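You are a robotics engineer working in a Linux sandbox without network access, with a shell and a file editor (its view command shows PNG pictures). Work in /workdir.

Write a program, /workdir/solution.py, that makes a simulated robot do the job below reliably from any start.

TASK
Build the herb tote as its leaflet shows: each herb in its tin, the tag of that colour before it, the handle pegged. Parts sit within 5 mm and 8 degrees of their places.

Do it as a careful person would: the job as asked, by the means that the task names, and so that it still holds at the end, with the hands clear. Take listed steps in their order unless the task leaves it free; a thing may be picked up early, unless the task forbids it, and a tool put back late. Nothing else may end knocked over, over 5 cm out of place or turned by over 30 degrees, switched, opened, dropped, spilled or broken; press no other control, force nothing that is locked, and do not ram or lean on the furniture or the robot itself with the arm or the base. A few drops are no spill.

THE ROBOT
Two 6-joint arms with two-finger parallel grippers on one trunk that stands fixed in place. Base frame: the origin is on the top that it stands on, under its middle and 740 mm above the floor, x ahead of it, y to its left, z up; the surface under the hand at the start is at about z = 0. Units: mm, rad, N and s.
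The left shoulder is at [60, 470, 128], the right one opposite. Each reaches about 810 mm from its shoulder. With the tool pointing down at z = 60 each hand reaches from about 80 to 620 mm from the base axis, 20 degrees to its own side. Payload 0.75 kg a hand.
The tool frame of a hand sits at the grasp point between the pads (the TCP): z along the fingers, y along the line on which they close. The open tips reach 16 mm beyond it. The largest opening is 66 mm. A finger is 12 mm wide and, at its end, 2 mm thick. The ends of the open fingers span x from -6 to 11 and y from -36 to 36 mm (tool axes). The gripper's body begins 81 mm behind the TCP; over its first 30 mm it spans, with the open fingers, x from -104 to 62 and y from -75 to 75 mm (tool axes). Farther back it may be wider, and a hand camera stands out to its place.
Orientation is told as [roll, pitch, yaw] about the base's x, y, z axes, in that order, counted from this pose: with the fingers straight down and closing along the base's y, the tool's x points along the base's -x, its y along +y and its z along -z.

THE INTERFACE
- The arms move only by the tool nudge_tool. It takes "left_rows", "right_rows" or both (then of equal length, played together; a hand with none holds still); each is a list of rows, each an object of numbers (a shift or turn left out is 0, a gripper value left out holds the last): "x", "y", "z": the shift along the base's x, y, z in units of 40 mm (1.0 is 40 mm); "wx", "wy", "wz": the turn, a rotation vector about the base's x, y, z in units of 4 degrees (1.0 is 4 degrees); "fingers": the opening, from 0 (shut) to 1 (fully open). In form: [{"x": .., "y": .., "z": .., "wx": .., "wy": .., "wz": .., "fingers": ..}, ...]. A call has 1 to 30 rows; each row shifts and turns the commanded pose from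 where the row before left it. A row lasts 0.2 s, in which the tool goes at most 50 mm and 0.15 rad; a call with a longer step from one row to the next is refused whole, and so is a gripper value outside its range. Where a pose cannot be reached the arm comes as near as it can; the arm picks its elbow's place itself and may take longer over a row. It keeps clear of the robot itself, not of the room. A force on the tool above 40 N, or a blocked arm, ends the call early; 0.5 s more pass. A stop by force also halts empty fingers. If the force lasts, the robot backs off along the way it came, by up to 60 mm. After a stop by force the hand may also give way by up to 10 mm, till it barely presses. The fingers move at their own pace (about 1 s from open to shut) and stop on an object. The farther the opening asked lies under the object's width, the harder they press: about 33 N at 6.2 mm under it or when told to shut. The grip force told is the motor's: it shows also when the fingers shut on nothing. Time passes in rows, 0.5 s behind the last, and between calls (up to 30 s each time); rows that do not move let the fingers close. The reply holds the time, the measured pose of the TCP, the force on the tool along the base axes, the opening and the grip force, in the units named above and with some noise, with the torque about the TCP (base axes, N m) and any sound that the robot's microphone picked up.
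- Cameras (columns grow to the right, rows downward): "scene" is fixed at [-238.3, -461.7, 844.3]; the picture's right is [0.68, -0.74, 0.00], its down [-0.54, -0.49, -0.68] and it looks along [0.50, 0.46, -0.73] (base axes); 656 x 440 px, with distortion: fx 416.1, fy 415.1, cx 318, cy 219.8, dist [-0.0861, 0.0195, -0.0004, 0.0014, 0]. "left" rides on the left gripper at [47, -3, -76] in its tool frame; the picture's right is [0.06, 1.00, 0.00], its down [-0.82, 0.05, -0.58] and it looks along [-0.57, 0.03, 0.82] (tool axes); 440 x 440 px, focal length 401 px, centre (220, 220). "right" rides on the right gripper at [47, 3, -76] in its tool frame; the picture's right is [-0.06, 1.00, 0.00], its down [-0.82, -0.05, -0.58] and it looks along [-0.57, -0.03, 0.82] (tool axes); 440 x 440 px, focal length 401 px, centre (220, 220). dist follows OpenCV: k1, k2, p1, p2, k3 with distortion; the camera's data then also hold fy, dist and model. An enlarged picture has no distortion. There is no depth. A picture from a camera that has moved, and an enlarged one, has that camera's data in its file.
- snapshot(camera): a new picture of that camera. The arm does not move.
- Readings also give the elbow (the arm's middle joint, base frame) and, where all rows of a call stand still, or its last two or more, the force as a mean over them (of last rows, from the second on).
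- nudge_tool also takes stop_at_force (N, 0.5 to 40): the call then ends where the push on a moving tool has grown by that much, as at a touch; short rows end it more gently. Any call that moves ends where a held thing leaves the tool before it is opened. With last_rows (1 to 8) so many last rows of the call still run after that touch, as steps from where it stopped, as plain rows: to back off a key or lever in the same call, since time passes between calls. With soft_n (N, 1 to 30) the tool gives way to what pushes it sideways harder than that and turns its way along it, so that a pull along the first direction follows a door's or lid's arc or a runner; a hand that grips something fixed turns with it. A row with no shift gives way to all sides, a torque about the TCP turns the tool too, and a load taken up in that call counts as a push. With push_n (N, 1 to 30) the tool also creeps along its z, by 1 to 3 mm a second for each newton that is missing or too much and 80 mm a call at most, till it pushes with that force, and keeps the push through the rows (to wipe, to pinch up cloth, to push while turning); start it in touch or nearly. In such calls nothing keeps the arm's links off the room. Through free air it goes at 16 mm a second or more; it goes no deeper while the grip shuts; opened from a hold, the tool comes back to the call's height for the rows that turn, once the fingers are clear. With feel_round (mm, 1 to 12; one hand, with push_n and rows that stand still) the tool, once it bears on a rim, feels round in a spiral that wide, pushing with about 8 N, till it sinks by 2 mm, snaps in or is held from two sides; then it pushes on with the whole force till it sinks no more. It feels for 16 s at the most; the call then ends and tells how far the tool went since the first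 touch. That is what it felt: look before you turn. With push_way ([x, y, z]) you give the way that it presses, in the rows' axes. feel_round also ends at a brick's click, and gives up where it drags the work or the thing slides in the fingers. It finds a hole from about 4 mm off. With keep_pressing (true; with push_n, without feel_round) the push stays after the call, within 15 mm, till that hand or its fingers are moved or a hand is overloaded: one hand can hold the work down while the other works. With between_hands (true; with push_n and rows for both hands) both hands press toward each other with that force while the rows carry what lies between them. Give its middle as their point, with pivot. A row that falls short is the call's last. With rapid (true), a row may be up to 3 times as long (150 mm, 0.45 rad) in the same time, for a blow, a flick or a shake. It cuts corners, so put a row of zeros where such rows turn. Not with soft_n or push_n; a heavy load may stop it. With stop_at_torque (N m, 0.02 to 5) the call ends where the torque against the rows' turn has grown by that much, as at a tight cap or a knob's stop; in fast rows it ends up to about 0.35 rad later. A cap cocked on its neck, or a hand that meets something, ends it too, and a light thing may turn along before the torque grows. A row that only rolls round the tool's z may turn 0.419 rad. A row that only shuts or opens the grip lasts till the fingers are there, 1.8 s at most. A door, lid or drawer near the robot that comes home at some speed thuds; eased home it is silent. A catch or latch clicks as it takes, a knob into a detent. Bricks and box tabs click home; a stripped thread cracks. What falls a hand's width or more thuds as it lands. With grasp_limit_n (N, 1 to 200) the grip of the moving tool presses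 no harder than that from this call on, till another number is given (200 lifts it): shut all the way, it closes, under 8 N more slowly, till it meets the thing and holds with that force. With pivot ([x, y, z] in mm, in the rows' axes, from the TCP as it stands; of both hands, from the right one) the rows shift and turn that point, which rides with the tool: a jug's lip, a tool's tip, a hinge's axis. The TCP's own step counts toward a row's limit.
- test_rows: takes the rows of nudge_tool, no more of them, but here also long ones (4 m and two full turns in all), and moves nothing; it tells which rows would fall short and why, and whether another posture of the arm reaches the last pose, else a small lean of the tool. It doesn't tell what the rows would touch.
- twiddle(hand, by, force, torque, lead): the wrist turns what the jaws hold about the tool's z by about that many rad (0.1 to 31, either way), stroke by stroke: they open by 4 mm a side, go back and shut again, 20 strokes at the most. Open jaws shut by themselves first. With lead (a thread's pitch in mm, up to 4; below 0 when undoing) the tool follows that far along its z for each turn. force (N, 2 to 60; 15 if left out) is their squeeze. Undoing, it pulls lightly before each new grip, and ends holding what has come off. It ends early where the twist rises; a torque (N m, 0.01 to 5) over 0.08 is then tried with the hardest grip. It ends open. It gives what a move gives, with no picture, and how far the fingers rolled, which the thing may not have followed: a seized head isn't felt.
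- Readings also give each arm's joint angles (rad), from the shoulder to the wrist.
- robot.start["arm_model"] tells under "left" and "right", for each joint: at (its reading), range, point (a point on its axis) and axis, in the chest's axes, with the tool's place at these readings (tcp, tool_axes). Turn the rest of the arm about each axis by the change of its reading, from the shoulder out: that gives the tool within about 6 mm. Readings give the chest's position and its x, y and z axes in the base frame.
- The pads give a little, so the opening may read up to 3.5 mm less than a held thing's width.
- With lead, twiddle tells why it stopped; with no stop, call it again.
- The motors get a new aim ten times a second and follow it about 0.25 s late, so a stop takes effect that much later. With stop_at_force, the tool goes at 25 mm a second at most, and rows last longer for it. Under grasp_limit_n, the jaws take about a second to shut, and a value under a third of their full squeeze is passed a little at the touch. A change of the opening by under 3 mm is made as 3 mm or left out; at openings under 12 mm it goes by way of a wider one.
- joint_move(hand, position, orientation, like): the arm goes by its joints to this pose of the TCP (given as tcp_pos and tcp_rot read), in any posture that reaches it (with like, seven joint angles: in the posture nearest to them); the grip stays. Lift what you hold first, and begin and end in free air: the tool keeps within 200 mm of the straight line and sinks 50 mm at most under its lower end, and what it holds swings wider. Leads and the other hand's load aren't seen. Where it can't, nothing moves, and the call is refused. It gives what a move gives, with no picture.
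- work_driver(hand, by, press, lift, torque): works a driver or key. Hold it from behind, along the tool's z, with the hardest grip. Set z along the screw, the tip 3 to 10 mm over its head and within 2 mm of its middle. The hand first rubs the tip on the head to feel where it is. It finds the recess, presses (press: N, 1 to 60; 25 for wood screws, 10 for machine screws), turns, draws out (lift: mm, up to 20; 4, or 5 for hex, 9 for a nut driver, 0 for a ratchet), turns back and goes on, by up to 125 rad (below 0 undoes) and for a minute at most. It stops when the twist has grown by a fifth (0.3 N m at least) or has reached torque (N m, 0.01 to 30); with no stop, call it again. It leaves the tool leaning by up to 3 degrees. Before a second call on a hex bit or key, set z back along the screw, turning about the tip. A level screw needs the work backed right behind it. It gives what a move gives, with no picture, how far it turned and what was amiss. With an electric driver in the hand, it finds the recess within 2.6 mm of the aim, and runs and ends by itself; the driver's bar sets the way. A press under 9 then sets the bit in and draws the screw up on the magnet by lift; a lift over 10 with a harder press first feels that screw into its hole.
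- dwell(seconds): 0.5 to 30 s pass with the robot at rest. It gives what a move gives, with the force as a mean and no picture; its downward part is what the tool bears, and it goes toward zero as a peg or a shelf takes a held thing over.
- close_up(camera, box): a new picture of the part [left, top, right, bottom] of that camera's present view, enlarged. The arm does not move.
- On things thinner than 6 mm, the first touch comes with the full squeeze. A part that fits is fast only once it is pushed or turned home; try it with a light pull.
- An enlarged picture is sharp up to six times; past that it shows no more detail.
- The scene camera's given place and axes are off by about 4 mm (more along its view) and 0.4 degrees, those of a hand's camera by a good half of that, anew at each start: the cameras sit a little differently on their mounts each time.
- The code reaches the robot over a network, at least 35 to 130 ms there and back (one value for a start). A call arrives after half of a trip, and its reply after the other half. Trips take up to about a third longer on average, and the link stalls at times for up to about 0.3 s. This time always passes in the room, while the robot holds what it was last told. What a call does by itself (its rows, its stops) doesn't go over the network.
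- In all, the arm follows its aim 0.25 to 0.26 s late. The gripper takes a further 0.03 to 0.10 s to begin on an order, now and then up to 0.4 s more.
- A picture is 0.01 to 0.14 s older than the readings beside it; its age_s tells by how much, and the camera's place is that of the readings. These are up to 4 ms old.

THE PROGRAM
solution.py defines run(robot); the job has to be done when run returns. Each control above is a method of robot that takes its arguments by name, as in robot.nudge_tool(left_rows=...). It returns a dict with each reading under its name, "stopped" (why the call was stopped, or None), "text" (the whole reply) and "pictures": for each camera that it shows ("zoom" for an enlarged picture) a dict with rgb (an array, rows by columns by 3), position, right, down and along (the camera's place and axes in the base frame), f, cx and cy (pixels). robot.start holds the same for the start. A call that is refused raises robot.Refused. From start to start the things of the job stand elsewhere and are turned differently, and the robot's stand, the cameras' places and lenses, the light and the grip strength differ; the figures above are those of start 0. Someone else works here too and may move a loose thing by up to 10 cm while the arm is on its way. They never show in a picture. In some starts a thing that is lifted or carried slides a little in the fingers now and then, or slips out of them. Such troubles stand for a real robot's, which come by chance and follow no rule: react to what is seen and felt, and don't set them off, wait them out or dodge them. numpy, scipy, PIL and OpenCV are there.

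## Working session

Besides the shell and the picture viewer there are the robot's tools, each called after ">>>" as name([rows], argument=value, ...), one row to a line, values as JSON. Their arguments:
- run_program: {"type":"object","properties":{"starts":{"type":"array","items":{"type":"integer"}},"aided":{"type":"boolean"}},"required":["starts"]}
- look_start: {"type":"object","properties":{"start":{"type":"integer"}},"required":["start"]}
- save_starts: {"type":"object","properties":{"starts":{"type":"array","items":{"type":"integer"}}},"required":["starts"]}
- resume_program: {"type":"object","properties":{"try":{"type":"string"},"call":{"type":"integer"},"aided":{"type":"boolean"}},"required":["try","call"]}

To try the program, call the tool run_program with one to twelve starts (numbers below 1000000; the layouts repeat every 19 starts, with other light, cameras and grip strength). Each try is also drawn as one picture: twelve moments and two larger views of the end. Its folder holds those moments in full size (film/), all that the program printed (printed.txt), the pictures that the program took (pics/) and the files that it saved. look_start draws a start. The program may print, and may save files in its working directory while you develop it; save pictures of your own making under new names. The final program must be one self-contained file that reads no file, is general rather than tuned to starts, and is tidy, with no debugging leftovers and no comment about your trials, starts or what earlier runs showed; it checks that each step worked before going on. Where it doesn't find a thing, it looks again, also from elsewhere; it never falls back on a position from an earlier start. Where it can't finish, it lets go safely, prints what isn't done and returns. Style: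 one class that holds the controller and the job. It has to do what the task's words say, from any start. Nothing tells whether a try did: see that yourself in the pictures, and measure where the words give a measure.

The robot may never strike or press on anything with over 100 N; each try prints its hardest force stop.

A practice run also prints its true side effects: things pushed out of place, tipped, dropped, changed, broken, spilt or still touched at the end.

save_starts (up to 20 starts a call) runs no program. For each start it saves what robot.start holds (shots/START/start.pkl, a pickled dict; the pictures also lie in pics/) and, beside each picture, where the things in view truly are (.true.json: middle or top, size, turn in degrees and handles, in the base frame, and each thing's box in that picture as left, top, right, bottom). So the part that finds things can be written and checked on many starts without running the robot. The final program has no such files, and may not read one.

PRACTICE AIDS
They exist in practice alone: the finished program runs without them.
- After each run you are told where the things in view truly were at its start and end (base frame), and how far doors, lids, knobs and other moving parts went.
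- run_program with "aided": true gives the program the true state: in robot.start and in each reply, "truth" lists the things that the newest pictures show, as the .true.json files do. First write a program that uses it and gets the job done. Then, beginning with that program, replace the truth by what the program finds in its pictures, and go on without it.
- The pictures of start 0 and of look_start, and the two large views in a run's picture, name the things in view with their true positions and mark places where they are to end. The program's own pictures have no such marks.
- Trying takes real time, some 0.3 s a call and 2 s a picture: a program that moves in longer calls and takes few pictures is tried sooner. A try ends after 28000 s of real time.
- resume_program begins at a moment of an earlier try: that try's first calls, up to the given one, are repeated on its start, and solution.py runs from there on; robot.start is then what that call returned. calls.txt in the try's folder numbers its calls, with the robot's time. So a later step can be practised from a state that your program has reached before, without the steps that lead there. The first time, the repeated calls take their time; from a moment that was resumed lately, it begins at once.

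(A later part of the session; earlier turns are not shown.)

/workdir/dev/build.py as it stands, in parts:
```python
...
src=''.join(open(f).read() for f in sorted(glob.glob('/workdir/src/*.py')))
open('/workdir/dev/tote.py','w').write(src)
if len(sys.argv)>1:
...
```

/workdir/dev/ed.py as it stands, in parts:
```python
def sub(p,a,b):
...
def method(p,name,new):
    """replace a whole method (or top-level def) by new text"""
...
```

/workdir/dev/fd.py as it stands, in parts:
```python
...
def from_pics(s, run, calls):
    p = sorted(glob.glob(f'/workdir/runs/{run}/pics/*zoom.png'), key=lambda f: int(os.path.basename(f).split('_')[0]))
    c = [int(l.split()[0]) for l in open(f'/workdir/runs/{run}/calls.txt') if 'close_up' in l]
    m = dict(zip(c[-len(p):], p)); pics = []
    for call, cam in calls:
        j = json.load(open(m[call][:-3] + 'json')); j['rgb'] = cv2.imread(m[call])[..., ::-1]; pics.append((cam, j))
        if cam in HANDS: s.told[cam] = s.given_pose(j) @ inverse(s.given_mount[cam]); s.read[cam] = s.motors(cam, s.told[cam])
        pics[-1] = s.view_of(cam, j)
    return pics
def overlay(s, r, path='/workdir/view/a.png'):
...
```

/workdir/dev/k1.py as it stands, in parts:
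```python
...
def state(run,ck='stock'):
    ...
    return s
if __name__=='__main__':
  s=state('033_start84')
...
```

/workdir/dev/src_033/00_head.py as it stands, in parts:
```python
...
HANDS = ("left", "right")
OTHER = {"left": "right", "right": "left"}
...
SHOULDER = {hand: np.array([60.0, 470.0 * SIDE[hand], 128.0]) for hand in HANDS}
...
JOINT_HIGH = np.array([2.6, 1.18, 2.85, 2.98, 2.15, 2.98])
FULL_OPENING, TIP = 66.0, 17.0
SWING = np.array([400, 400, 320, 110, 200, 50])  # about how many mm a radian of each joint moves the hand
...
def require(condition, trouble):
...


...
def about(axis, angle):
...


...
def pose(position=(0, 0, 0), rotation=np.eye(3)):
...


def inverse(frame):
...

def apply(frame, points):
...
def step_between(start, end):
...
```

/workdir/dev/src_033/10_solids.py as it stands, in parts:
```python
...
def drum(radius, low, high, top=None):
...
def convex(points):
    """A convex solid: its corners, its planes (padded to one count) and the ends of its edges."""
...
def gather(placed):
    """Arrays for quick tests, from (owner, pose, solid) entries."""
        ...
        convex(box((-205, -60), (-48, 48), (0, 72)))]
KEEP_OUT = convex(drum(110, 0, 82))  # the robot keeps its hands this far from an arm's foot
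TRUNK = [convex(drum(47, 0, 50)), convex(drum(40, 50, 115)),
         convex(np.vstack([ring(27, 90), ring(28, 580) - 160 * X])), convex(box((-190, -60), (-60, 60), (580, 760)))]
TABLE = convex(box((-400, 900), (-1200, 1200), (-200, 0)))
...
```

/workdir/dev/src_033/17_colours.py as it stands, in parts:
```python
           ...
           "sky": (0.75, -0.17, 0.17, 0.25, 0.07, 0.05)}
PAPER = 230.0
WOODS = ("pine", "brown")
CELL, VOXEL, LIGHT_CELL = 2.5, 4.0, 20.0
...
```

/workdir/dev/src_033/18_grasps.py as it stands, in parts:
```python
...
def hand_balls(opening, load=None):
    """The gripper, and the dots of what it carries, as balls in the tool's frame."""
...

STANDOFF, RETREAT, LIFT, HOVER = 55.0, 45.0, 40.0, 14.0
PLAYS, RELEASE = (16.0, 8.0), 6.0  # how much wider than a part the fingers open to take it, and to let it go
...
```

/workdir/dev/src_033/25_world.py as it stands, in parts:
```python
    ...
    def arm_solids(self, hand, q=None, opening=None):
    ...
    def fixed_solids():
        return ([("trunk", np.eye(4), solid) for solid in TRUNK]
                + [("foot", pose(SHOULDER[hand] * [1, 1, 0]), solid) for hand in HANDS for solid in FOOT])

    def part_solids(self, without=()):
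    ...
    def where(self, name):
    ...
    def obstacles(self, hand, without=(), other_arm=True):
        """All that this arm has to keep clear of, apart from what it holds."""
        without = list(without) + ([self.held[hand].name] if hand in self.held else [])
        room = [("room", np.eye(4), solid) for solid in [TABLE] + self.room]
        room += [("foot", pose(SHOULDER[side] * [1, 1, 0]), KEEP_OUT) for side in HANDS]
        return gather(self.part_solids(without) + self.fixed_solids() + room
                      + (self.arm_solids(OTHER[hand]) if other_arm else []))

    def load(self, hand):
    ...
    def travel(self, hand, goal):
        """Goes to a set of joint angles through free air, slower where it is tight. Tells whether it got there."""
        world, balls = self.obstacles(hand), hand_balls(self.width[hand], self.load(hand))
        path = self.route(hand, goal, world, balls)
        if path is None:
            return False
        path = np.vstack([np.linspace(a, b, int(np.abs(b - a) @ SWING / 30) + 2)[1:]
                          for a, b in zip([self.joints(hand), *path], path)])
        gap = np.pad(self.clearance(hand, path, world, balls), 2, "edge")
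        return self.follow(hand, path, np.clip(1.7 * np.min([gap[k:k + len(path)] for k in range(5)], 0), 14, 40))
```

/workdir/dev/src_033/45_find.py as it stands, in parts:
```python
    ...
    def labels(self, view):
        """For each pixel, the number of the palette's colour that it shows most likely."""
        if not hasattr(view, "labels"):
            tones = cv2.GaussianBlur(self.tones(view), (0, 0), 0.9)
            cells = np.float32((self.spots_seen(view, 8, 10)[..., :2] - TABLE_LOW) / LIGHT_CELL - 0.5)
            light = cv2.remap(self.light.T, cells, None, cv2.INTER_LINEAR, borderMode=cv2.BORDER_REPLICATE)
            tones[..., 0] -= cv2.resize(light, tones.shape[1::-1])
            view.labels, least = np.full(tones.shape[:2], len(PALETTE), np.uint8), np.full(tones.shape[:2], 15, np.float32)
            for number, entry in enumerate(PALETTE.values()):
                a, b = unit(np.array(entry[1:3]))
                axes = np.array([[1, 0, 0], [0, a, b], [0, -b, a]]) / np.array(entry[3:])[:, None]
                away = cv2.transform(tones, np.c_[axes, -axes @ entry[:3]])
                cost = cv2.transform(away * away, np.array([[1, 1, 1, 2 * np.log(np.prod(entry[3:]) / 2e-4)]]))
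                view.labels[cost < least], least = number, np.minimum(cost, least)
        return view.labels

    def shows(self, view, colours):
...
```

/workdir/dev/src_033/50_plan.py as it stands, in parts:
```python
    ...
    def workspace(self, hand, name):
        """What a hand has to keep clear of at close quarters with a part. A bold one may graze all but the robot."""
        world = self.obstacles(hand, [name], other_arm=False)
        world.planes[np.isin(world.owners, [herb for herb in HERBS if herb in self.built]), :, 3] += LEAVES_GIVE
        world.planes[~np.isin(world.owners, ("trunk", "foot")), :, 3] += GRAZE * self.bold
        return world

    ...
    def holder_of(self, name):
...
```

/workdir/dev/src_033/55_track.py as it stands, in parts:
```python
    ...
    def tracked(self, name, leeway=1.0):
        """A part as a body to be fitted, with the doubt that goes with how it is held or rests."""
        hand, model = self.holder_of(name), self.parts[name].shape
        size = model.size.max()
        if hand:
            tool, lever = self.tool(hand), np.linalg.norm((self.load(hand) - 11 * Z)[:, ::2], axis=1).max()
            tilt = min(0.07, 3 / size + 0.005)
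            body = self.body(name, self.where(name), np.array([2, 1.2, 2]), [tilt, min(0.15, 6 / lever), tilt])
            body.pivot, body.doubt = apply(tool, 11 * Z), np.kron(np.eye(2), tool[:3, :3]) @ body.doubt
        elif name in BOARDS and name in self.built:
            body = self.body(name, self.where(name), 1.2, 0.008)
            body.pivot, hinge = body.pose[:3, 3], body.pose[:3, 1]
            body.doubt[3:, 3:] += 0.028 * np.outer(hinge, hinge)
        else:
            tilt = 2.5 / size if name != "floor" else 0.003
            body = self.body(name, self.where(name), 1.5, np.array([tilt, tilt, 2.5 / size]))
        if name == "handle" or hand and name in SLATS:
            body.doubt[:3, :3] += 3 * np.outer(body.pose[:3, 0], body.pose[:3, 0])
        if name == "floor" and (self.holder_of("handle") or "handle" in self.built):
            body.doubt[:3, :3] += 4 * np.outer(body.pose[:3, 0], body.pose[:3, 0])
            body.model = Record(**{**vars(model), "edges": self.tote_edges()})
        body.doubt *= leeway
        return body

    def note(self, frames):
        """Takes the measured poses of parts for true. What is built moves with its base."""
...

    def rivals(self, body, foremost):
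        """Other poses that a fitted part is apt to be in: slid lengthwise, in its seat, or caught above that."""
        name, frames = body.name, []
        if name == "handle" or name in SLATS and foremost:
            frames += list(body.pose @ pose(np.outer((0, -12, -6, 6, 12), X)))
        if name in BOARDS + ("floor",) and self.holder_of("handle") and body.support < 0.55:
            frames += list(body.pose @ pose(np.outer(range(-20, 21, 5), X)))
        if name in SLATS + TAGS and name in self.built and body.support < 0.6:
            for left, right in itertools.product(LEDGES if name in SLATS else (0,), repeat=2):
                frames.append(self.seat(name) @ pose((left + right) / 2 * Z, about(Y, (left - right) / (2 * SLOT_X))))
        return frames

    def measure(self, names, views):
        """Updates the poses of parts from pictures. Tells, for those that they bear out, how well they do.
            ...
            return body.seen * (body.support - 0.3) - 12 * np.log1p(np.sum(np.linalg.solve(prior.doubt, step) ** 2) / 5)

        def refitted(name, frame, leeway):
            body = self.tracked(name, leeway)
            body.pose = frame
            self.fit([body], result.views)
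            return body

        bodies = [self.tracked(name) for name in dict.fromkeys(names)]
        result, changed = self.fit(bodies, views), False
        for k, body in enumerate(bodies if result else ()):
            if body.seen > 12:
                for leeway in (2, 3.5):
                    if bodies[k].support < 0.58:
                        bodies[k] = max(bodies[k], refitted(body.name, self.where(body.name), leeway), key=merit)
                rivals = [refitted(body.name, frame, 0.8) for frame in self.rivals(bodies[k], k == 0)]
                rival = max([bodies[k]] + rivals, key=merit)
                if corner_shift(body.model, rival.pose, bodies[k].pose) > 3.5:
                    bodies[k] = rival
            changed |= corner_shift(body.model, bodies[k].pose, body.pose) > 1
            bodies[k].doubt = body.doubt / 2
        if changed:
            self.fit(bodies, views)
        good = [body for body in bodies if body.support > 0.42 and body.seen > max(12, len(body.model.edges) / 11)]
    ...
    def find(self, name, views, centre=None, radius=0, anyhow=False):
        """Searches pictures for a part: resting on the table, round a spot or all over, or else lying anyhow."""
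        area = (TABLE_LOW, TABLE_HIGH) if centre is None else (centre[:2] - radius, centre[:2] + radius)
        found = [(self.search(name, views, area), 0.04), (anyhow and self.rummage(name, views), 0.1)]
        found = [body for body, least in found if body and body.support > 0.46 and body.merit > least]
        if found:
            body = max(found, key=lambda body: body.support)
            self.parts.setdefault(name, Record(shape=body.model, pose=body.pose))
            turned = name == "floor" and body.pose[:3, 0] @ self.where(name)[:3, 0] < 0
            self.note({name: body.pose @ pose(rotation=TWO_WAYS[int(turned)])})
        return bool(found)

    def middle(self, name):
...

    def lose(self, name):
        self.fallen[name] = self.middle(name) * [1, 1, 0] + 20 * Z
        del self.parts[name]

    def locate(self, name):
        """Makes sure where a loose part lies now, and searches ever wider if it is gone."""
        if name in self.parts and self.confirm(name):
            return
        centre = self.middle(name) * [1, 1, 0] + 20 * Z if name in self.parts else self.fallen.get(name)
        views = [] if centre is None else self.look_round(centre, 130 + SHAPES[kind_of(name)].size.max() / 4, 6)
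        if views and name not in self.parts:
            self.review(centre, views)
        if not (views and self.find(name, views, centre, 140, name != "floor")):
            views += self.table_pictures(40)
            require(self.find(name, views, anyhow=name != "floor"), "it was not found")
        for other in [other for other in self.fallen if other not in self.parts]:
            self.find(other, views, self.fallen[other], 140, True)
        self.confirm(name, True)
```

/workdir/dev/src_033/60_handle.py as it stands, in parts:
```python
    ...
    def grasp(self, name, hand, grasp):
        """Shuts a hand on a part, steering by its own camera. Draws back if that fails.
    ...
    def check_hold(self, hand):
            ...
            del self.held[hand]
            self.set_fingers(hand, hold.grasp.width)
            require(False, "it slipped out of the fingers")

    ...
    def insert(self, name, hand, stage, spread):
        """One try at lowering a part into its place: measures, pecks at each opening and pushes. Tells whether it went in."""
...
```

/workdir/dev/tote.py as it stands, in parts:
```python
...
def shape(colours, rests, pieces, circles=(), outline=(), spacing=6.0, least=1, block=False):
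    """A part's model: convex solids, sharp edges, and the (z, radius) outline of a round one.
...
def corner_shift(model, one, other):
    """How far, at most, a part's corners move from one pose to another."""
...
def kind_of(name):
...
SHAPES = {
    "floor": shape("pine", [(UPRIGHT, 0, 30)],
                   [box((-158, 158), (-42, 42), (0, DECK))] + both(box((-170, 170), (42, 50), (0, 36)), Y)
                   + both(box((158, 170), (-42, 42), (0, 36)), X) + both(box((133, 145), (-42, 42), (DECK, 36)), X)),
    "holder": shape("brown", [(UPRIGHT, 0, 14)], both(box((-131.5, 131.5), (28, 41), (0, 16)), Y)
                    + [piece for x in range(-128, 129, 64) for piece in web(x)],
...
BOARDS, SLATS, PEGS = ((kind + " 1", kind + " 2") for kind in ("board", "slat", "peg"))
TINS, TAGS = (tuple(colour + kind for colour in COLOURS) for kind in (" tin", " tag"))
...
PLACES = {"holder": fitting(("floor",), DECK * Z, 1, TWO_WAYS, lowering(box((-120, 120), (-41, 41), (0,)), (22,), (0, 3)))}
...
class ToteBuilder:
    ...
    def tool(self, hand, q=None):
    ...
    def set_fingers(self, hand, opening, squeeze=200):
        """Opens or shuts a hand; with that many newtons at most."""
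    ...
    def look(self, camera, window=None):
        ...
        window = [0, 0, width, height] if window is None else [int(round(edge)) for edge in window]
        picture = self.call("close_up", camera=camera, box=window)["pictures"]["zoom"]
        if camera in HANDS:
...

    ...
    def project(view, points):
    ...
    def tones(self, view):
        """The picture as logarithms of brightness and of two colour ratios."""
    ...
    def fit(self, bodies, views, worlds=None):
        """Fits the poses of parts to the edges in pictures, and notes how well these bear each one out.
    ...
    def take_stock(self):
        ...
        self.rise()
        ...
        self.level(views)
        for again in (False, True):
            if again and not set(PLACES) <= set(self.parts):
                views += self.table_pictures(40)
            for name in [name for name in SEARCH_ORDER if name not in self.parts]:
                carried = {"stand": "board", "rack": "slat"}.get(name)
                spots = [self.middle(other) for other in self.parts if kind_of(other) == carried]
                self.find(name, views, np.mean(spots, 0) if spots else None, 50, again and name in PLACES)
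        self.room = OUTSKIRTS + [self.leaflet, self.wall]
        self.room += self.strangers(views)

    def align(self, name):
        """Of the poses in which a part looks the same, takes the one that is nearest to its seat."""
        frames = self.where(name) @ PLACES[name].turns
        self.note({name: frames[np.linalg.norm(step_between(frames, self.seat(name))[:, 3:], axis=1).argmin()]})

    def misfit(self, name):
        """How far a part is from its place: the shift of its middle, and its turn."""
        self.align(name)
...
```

View /workdir/view/a.png

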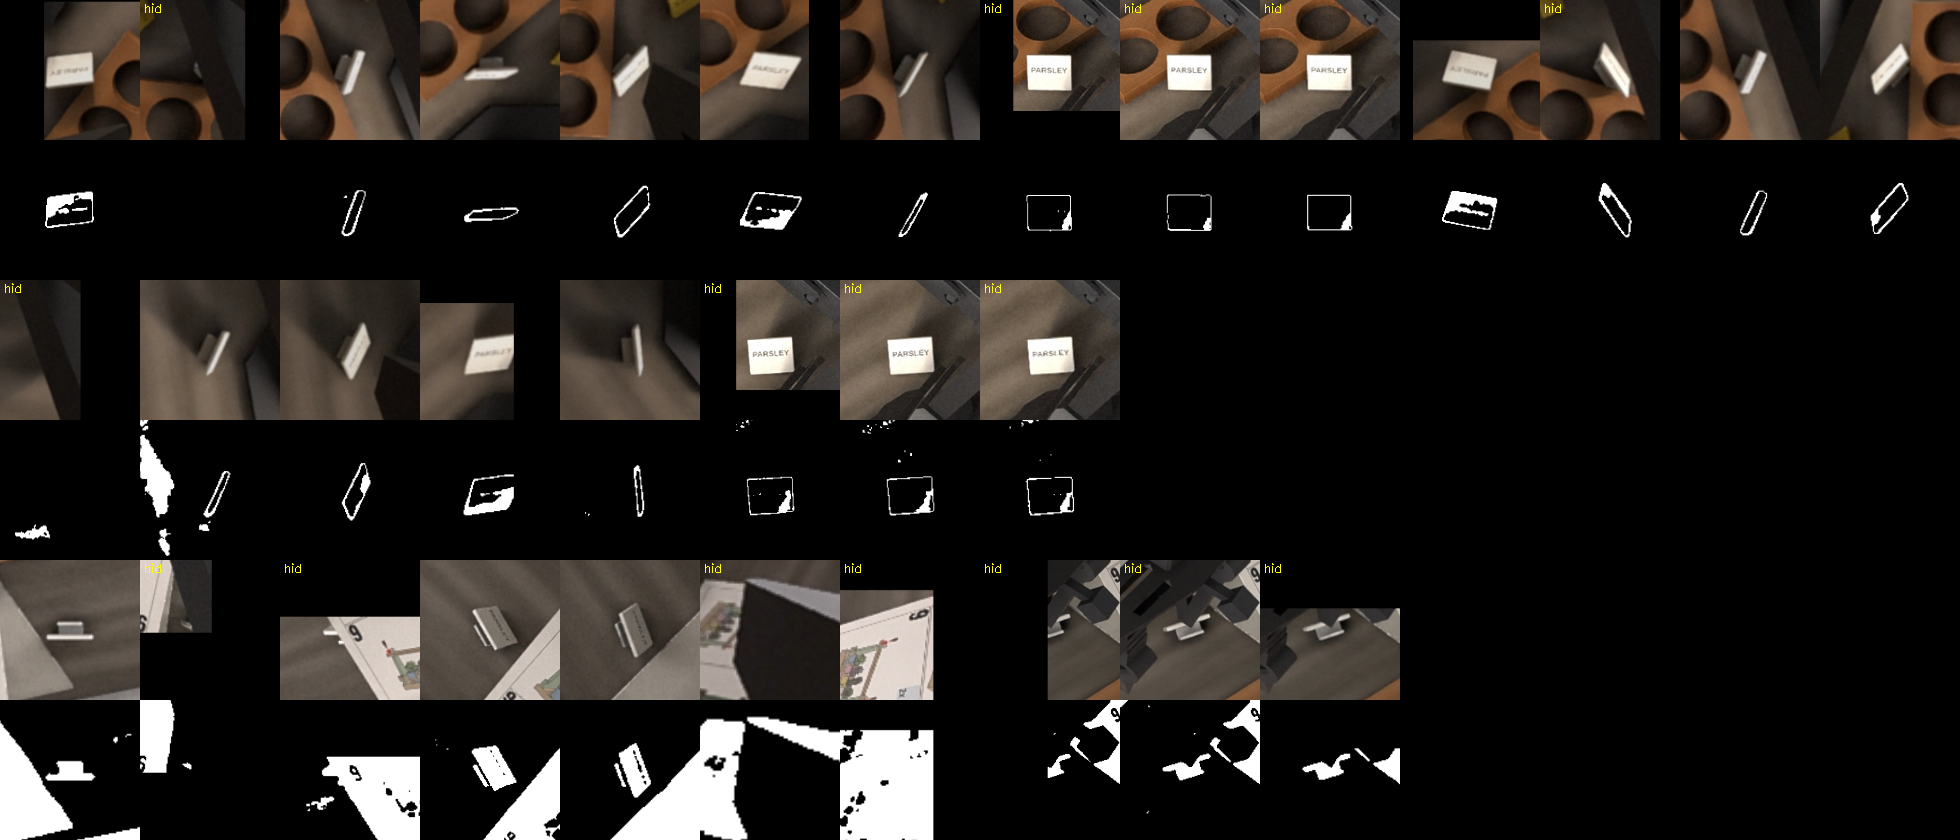

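```bash
cd /workdir; cat dev/ed.py; cat src/47_fallen.py | sed -n 18,100p; cat dev/t4.py; sed -n 1,40p dev/s4.py
```

```text
def sub(p,a,b):
    p='/workdir/'+p; t=open(p).read(); assert t.count(a)==1,(p,t.count(a),a); open(p,'w').write(t.replace(a,b))
def method(p,name,new):
    """replace a whole method (or top-level def) by new text"""
    import re
    p='/workdir/'+p; t=open(p).read(); m=re.search(r'^( *)def '+name+r'\(',t,re.M); assert m,(p,name)
    ind=m.group(1); e=re.search(r'\n\n+'+ind+r'(def |@|# ---)|\n\n+\S',t[m.start():]); end=m.start()+e.start()+1 if e else len(t)
    open(p,'w').write(t[:m.start()]+new.lstrip('\n')+t[end:])
                            for world in (self.blockers(view, [name]), like))
            alike = (alike > 0) | ((spots[..., :2] < TABLE_LOW) | (spots[..., :2] > TABLE_HIGH)).any(-1)
            ground, alike = (cv2.resize(np.float32(picture), view.size, interpolation=cv2.INTER_NEAREST)
                             for picture in (known * eye[2], alike))
            signs = np.where(self.shows(view, colours), 1 - 0.6 * alike, -1)
            for level in range(min(sums.shape[1], int(eye[2] / VOXEL) - 8)):
                corner = np.r_[TABLE_LOW, VOXEL * (level + 0.5)]
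                clear = np.float32(ground < corner[2])
                sums[:, level] += [self.from_above(view, picture, corner, VOXEL, size) for picture in (signs * clear, clear)]
        return (sums[0] / (sums[1] + 2)).transpose(2, 1, 0)

    @staticmethod
    def filling(model, frames, presence):
        """How well a part fills out its presence at some poses."""
        def mean_at(points):
            spots = (apply(frames, points) - np.r_[TABLE_LOW, VOXEL / 2]) / VOXEL
            return map_coordinates(presence, np.moveaxis(spots, -1, 0), order=1, mode="nearest")

        halo = model.core + 14 * unit(np.random.default_rng(0).normal(size=model.core.shape))
        sunk = np.maximum(-apply(frames, model.corners)[..., 2].min(-1) - 1, 0)
        return (mean_at(model.core).mean(-1) - 0.3 * np.maximum(mean_at(halo[depth_in(model.solids, halo) < -5]), 0).mean(-1)
                - 0.03 * sunk - 4e-4 * apply(frames, model.middle[None])[..., 0, 2])

    def hunches(self, model, presence):
        """A few unlike poses, each lying any way, at which a part fills out its presence."""
        spots = np.argwhere(presence > max(0.1, 0.4 * presence.max()))
        if len(spots) < 3:
            return []
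        odds = presence[tuple(spots.T)].astype(float) ** 3
        ends = np.r_[TABLE_LOW, VOXEL / 2] + VOXEL * self.random.choice(spots, (4000, 12), p=odds / odds.sum())
        apart = np.linalg.norm(ends - ends[:, :1], axis=-1)
        first, second = ends[:, 0], ends[np.arange(4000), np.where(apart < model.size.max(), apart, 0).argmax(1)]
        along = unit(second - first + self.random.normal(size=(4000, 3)))
        across = unit(np.cross(along, self.random.normal(size=(4000, 3))))
        axes = np.roll(np.stack([along, across, np.cross(along, across)], -1), model.size.argmax(), -1)
        frames, steps = pose((first + second) / 2, axes), self.likely_steps(model)
        for shake in (2, 1.5, 1, 0.7, 0.4, 0):
            frames = frames[np.argsort(-self.filling(model, frames @ pose(-model.middle), presence))[:1500]]
            marks = frames[:, :3, 2:3] if len(model.outline) else frames[:, :3, :3] * model.size / model.size.max()
            marks = np.c_[frames[:, :3, 3] / 15, (marks @ marks.transpose(0, 2, 1)).reshape(-1, 9) * 3]
            leaders = []
            while len(leaders) < 12 and len(frames):
                unlike = np.linalg.norm(marks - marks[0], axis=1) > 1
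                leaders, frames, marks = leaders + [frames[0]], frames[unlike], marks[unlike]
            shaken = moved(np.eye(4), shake * steps * self.random.normal(size=(150, 6)) * np.linspace(0, 1, 150)[:, None])
            frames = (np.array(leaders)[:, None] @ shaken).reshape(-1, 4, 4)
        return np.array(leaders[:5]) @ pose(-model.middle)

    @staticmethod
    def likely_steps(model):
        """By how much a hunch may be off, along and about a part's own axes."""
        levers = np.sqrt(model.size @ model.size - model.size ** 2) / 2
        return np.r_[2.5 + 6 * (model.size > 200), np.minimum(5 / levers, 0.3)]

    def rummage(self, name, views):
        """The best fit of a part that may lie any way and on anything, or None."""
        model, presence, bodies = SHAPES[kind_of(name)], self.presence(name, views), []
        worlds = [self.blockers(view, [name]) for view in views]
        for number, frame in enumerate(self.hunches(model, presence)):
            middle = apply(frame, model.middle)
            if name in TAGS:
                tries = [self.body(name, each, 1.5, 0.08) for each in self.tumbled(model, middle, views, worlds)[:6 * (number < 1)]]
            else:
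                tries = [self.body(name, each, 0, 0) for each in self.likenesses(name, frame)[:8 if number < 3 else 2]]
                for body in tries:
                    body.doubt = np.kron(np.eye(2), body.pose[:3, :3]) * self.likely_steps(model)
            if name in TINS + HERBS:
                tries.append(self.body(name, pose(middle - model.middle), 8, 0.04))
            for body in tries:
                self.fit([body], views, [worlds])
                body.cover = max(self.filling(model, body.pose, presence), 0) + 0.25
                bodies.append(self.rated(body, views, worlds))
        return max(bodies, key=lambda body: body.merit, default=None)

    @staticmethod
    def likenesses(name, frame):
        """A pose, and those in which the part looks much the same from afar."""
        middle = SHAPES[kind_of(name)].middle
        eighths = {"slat": (0, 4, 1, 2, 3, 5, 6, 7), "handle": (0, 2, 1, 3), "holder": (4 * (frame[2, 2] < 0),)}
        return frame @ pose(middle, about(X, np.pi / 4 * np.array(eighths.get(kind_of(name), (0, 4))))) @ pose(-middle)
"""Tag search regression on survey dumps. t4.py k/n"""
from g1 import *
import ds
k, n = map(int, sys.argv[1].split('/'))
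for f in sorted(glob.glob('/workdir/runs/*/dumps/find[12]??_peg_2.pkl'))[k::n]:
    s, _, views, _ = load2(f); st = int(f.split('start')[1].split('/')[0]); TT = ds.things(st); out = []
    for name in TAGS:
        keep = s.parts.pop(name, None); tr = [t for t in TT if t['kind'] == name]
        for seed in (0, 1):
            s.random = np.random.default_rng(seed); b = s.search(name, views)
            ok = b and b.support > 0.46 and b.merit > 0.04
            if not ok: out.append(f'MISS {name}'); continue
            e = np.linalg.norm(apply(b.pose, b.model.middle) - tr[0]['centre']) if tr else 0
            tilt = np.degrees(np.arccos(np.clip(b.pose[2, 2], -1, 1)))
            if e > 8 or b.support < 0.55 or tr and abs(tilt - tr[0]['tilt']) > 25: out.append(f'{name} e{e:.0f} s{b.support:.2f} t{tilt:.0f}/{tr[0]["tilt"] if tr else 0:.0f}')
        if keep: s.parts[name] = keep
    if out: print(st, ', '.join(out), flush=True)
"""Offline regression of the survey search on all dumped surveys. s4.py k/n seed [names]"""
from g1 import *
import ds, time
k, n = map(int, sys.argv[1].split('/')); seed = int(sys.argv[2]); only = sys.argv[3:]
files = sorted(glob.glob('/workdir/runs/*/dumps/find[12]??_peg_2.pkl'))
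if os.environ.get('OLD'): files = ds.FULL
class T(ToteBuilder):
    def search(s, *a):
        s.last = super().search(*a); return s.last
for f in files[k::n]:
    if isinstance(f, int):
        s, table, leaf, scene = ds.cal(f); views = table + scene; st = f; s.fallen = {}; s.room = list(UNSEEN); s.find('floor', views)
    else:
        s, _, views, _ = load2(f); st = int(f.split('start')[1].split('/')[0])
    s.__class__ = T; s.random = np.random.default_rng(seed); TT = ds.things(st); out = []; t0 = time.time()
    for name in SEARCH_ORDER: s.parts.pop(name, None)
    for name in SEARCH_ORDER[:int(only[0]) if only else None]:
        carried = {"stand": "board", "rack": "slat"}.get(name); spots = [s.middle(o) for o in s.parts if kind_of(o) == carried]
        ok = s.find(name, views, np.mean(spots, 0) if spots else None, 50); tr = [t for t in TT if t['kind'] == kind_of(name)]
        if not ok: out.append(f'MISS {name}'); continue
        if name == 'stand':
            e = np.linalg.norm((s.middle(name) - np.mean(spots, 0))[:2]); 
            if abs(e - 38) > 6: out.append(f'stand e{e:.0f}')
        if tr:
            t = min(tr, key=lambda t: np.linalg.norm(s.middle(name) - t['centre'])); e = np.linalg.norm(s.middle(name) - t['centre'])
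            tilt = np.degrees(np.arccos(np.clip(s.where(name)[2, 2], -1, 1)))
            if e > 9 and (len(tr) > 1 or name[-1] not in '12') or abs(tilt - t['tilt']) > 25 and name not in TAGS: out.append(f'WRONG {name} e{e:.0f} t{tilt:.0f}/{t["tilt"]}')
        if s.last.support < 0.53: out.append(f'{name} s{s.last.support:.2f}')
    print(st, f'{time.time() - t0:.0f}s', ', '.join(out), flush=True)
```

```bash
cd /workdir; cat > /tmp/e1.py <<'E'
import sys; sys.path.insert(0,'/workdir/dev')
from ed import *
# 1 glare
sub('src/45_find.py','''            tones[..., 0] -= cv2.resize(light, tones.shape[1::-1])
''','''            tones[..., 0] = np.minimum(tones[..., 0] - cv2.resize(light, tones.shape[1::-1]), GLARE)
''')
sub('src/17_colours.py','PAPER = 230.0\n','PAPER, GLARE = 230.0, 1.0  # the level of white, and the brightness above which hue alone counts\n')
# 6 keep-out
sub('src/10_solids.py','''KEEP_OUT = convex(drum(110, 0, 82))  # the robot keeps its hands this far from an arm's foot
''','''# The robot itself keeps its hands this far from the feet of its arms and from its trunk.
KEEP_OUT = ([convex(drum(110, 0, 82) + SHOULDER[hand] * [1, 1, 0]) for hand in HANDS]
            + [convex(drum(56, 0, 50)), convex(drum(50, 50, 125))])
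''')
sub('src/25_world.py','''        room = [("room", np.eye(4), solid) for solid in [TABLE] + self.room]
        room += [("foot", pose(SHOULDER[side] * [1, 1, 0]), KEEP_OUT) for side in HANDS]
        return gather(self.part_solids(without) + self.fixed_solids() + room
                      + (self.arm_solids(OTHER[hand]) if other_arm else []))
''','''        placed = [("room", np.eye(4), solid) for solid in [TABLE] + self.room]
        placed += [("robot", np.eye(4), solid) for solid in KEEP_OUT]
        placed += [(name, frame, solid) for name, frame in self.fallen.items() for solid in SHAPES[kind_of(name)].solids]
        return gather(self.part_solids(without) + self.fixed_solids() + placed
                      + (self.arm_solids(OTHER[hand]) if other_arm else []))
''')
sub('src/25_world.py','''[("trunk", np.eye(4), solid) for solid in TRUNK]
                + [("foot", pose''','''[("robot", np.eye(4), solid) for solid in TRUNK]
                + [("robot", pose''')
sub('src/50_plan.py','''world.planes[~np.isin(world.owners, ("trunk", "foot")), :, 3]''','''world.planes[~np.isin(world.owners, "robot"), :, 3]''')
# travel margin under the load
sub('src/25_world.py','''        """Goes to a set of joint angles through free air, slower where it is tight. Tells whether it got there."""
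        world, balls = self.obstacles(hand), hand_balls(self.width[hand], self.load(hand))
''','''        """Goes to a set of joint angles through free air, slower where it is tight. Tells whether it got there.

        A load is given room to sag in the fingers.
        """
        load = self.load(hand)
        load = np.vstack([load, load[::2] - SAGGING * self.tool(hand)[2, :3]]) if hand in self.held else None
        world, balls = self.obstacles(hand), hand_balls(self.width[hand], load)
''')
sub('src/18_grasps.py','STANDOFF, RETREAT, LIFT, HOVER = 55.0, 45.0, 40.0, 14.0','STANDOFF, RETREAT, LIFT, HOVER, SAGGING = 55.0, 45.0, 40.0, 14.0, 14.0')
# 7 ghosts
method('src/55_track.py','lose','''
    def lose(self, name):
        """Takes a part for fallen. Till it is found, the arms keep clear of where it would be had it dropped straight."""
        lowest = apply(self.where(name), self.parts[name].shape.corners)[:, 2].min()
        self.fallen[name] = pose(min(20 - lowest, 0) * Z) @ self.where(name)
        del self.parts[name]

    def last_spot(self, name):
        """The spot just above the table at which a part was last known to be, if any."""
        frame = self.where(name) if name in self.parts else self.fallen.get(name)
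        return None if frame is None else apply(frame, SHAPES[kind_of(name)].middle) * [1, 1, 0] + 20 * Z
''')
sub('src/55_track.py','''        centre = self.middle(name) * [1, 1, 0] + 20 * Z if name in self.parts else self.fallen.get(name)
''','''        centre = self.last_spot(name)
''')
sub('src/55_track.py','''        for other in [other for other in self.fallen if other not in self.parts]:
            self.find(other, views, self.fallen[other], 140, True)
''','''        for other in list(self.fallen):
            self.find(other, views, self.last_spot(other), 140, True)
''')
sub('src/55_track.py','''            self.parts.setdefault(name, Record(shape=body.model, pose=body.pose))
''','''            self.parts.setdefault(name, Record(shape=body.model, pose=body.pose))
            self.fallen.pop(name, None)
''')
sub('src/60_handle.py','''            self.set_fingers(hand, hold.grasp.width)
            require(False''','''            self.set_fingers(hand, hold.grasp.span + RELEASE)
            require(False''')
# 2 regain
sub('src/55_track.py','''    def rivals(self, body, foremost):
        """Other poses that a fitted part is apt to be in: slid lengthwise, in its seat, or caught above that."""
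        name, frames = body.name, []
        if name == "handle" or name in SLATS and foremost:
            frames += list(body.pose @ pose(np.outer((0, -12, -6, 6, 12), X)))
''','''    def colour_cover(self, names, moves, views):
        """For each of many moves of some parts: how much of them the pictures would then show in their colours."""
        covers = []
        for view, name in itertools.product(views, names):
            model = self.parts[name].shape
            pixels = self.project(view, apply(moves @ self.where(name), model.core[:12 + 100 // len(names)]))
            signs = np.maximum(self.shows(view, model.colours), np.float32(0.4) * self.shows(view, ["black"]))
            covers.append(cv2.remap(signs, np.float32(pixels), None, cv2.INTER_NEAREST, borderValue=0.4).mean(1))
        return np.mean(covers, 0)

    def drifts(self, names, plane, spread, views):
        """The few unlike moves of some parts within a plane, if any, that put them better on their colours."""
        scale = np.array([1, 1, 0.7 * self.parts[names[0]].shape.size.max()])
        steps = spread * self.random.normal(size=(4000, 3)) * np.linspace(0, 2, 4000)[:, None]
        for shake in (5, 2, 0):
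            moves = plane @ pose(steps * (1, 1, 0), about(Z, steps[:, 2])) @ inverse(plane)
            cover = self.colour_cover(names, moves, views) - 0.002 * ((steps / spread) ** 2).sum(1)
            order = np.argsort(-cover)[:300]
            alike = np.linalg.norm((steps[order, None] - steps[order]) * scale, axis=-1) < 9
            order = order[~np.tril(alike, -1).any(1)][:8]
            better = order[(cover[order] > cover[0] + 0.004) & (np.linalg.norm(steps[order] * scale, axis=1) > 6)]
            steps = np.repeat(np.vstack([0 * Z, steps[order]]), 100, 0)
            steps[1:] += shake / scale * self.random.normal(size=steps[1:].shape)
        return moves[better[:4]]

    def follow_tote(self, views):
        """Looks whether the tote as a whole was moved on the table, and notes where to. Tells whether it was."""
        def trial(move):
            self.note({"floor": move @ start})
            bodies = [self.tracked(name, 1.7) for name in names if name in ("floor", *BOARDS, *TINS)]
            self.fit(bodies, views)
            return Record(pose=bodies[0].pose, merit=sum(body.seen * (body.support - 0.35) for body in bodies))

        names, start = ["floor"] + self.built, self.where("floor")
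        best = max(map(trial, self.drifts(names, start, (35, 35, 0.15), views)), key=lambda each: each.merit, default=None)
        shifted = (best is not None and corner_shift(SHAPES["floor"], best.pose, start) > 6
                   and best.merit > 1.25 * max(trial(np.eye(4)).merit, 0) + 15)
        self.note({"floor": best.pose if shifted else start})
        return shifted

    def rivals(self, body, foremost):
        """Other poses that a fitted part is apt to be in: slid lengthwise, in its seat, or caught above that."""
        name, frames = body.name, []
        if name == "handle" or name in SLATS and foremost:
            far = 30 if self.holder_of(name) and body.support < 0.6 else 12
            frames += list(body.pose @ pose(np.outer(range(-far, far + 1, 6), X)))
''')
sub('src/55_track.py','''        bodies = [self.tracked(name) for name in dict.fromkeys(names)]
        result, changed = self.fit(bodies, views), False
        for k, body in enumerate(bodies if result else ()):
            if body.seen > 12:
                for leeway in (2, 3.5):
                    if bodies[k].support < 0.58:
                        bodies[k] = max(bodies[k], refitted(body.name, self.where(body.name), leeway), key=merit)
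''','''        for again in (False, True):
            bodies = [self.tracked(name) for name in dict.fromkeys(names)]
            result, changed = self.fit(bodies, views), False
            doubtful = [body for body in bodies if body.name in ["floor"] + self.built and body.support < 0.56 < body.seen]
            if again or not doubtful or not self.follow_tote(result.views):
                break
        for k, body in enumerate(bodies if result else ()):
            if body.seen > 12:
                start, hand = self.where(body.name), self.holder_of(body.name)
                for leeway in (2, 3.5):
                    if bodies[k].support < 0.58:
                        bodies[k] = max(bodies[k], refitted(body.name, start, leeway), key=merit)
                if hand and bodies[k].support < 0.55:
                    pads = self.tool(hand) @ pose(PADS, about(X, np.pi / 2))
                    for move in self.drifts([body.name], pads, (12, 12, 0.25), views):
                        bodies[k] = max(bodies[k], refitted(body.name, move @ start, 1.3), key=merit)
''')
sub('src/55_track.py','np.linalg.norm((self.load(hand) - 11 * Z)[:, ::2], axis=1).max()','np.linalg.norm((self.load(hand) - PADS)[:, ::2], axis=1).max()')
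sub('src/55_track.py','apply(tool, 11 * Z)','apply(tool, PADS)')
sub('src/00_head.py','FULL_OPENING, TIP = 66.0, 17.0','FULL_OPENING, TIP, PADS = 66.0, 17.0, 11 * Z')
E
python3 /tmp/e1.py; grep -n '"trunk"\|"foot"\|KEEP_OUT' src/*.py; python3 dev/build.py; cd dev; cat > k4.py <<'E'
from k1 import *
import time
np.set_printoptions(precision=1)
def calls_of(run,a,b): return [int(l.split()[0]) for l in open(f'/workdir/runs/{run}/calls.txt') if 'close_up' in l and a<=int(l.split()[0])<=b]
def show(s,names,views,label):
    B=[s.tracked(n) for n in names]; r=s.fit(B,views); print(label,[(b.name,round(float(b.support),2),int(b.seen)) for b in B]); return overlay(s,r,None)
if __name__=='__main__':
  ims=[]
  # 89: slat 2 in left hand
  for a,b,cams in ((974,979,['scene','left','right']),(993,1006,['scene']+['right']*4)):
    s=state('033_start89','slat_1'); s.fallen={}
    cs=calls_of('033_start89',a,b); print(cs)
    if a==993: from_pics(s,'033_start89',[(975,'left')])
    V=from_pics(s,'033_start89',list(zip(cs,cams)))
    if a==993:
        import re
    s.width['left']=33
    for v in V: v.told['left']=s.told['left']; v.width['left']=33
    V[0].told['right']=V[1].told['right']
    name='slat 2'
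    if a==993: break
    seat=s.seat(name)@PLACES[name].ways[0].moves[0]
    s.held={'left':Record(name=name,grip=inverse(s.tool('left'))@seat,grasp=None,width=33)}
    f0=s.where('floor'); g0=s.where(name); t=time.time()
    print(s.measure([name,*BOARDS,'floor'],V),time.time()-t,'floor moved',step_between(f0,s.where('floor'))*np.repeat([1,57],3),'slat',step_between(g0,s.where(name))*np.repeat([1,57],3))
    ims.append(show(s,[name,*BOARDS,'floor'],V,'89'))
  cv2.imwrite('/workdir/view/a.png',np.vstack(ims))
E
OMP_NUM_THREADS=1 python3 k4.py
```

```text
src/10_solids.py:119:KEEP_OUT = ([convex(drum(110, 0, 82) + SHOULDER[hand] * [1, 1, 0]) for hand in HANDS]
src/25_world.py:27:        placed += [("robot", np.eye(4), solid) for solid in KEEP_OUT]
[974, 975, 979]
{'slat 2': np.float64(0.5682418806500408), 'board 1': np.float64(0.6217868445083351), 'board 2': np.float64(0.6176703211802117), 'floor': np.float64(0.6749990664481732)} 4.360599994659424 floor moved [ -1.5 -16.5  -2.4   0.    0.1   1. ] slat [14.8  4.1 -1.8 -0.5  1.9  9.5]
89 [('slat 2', 0.66, 341), ('board 1', 0.63, 249), ('board 2', 0.62, 315), ('floor', 0.69, 228)]
[997, 998, 1000, 1003, 1006]
```

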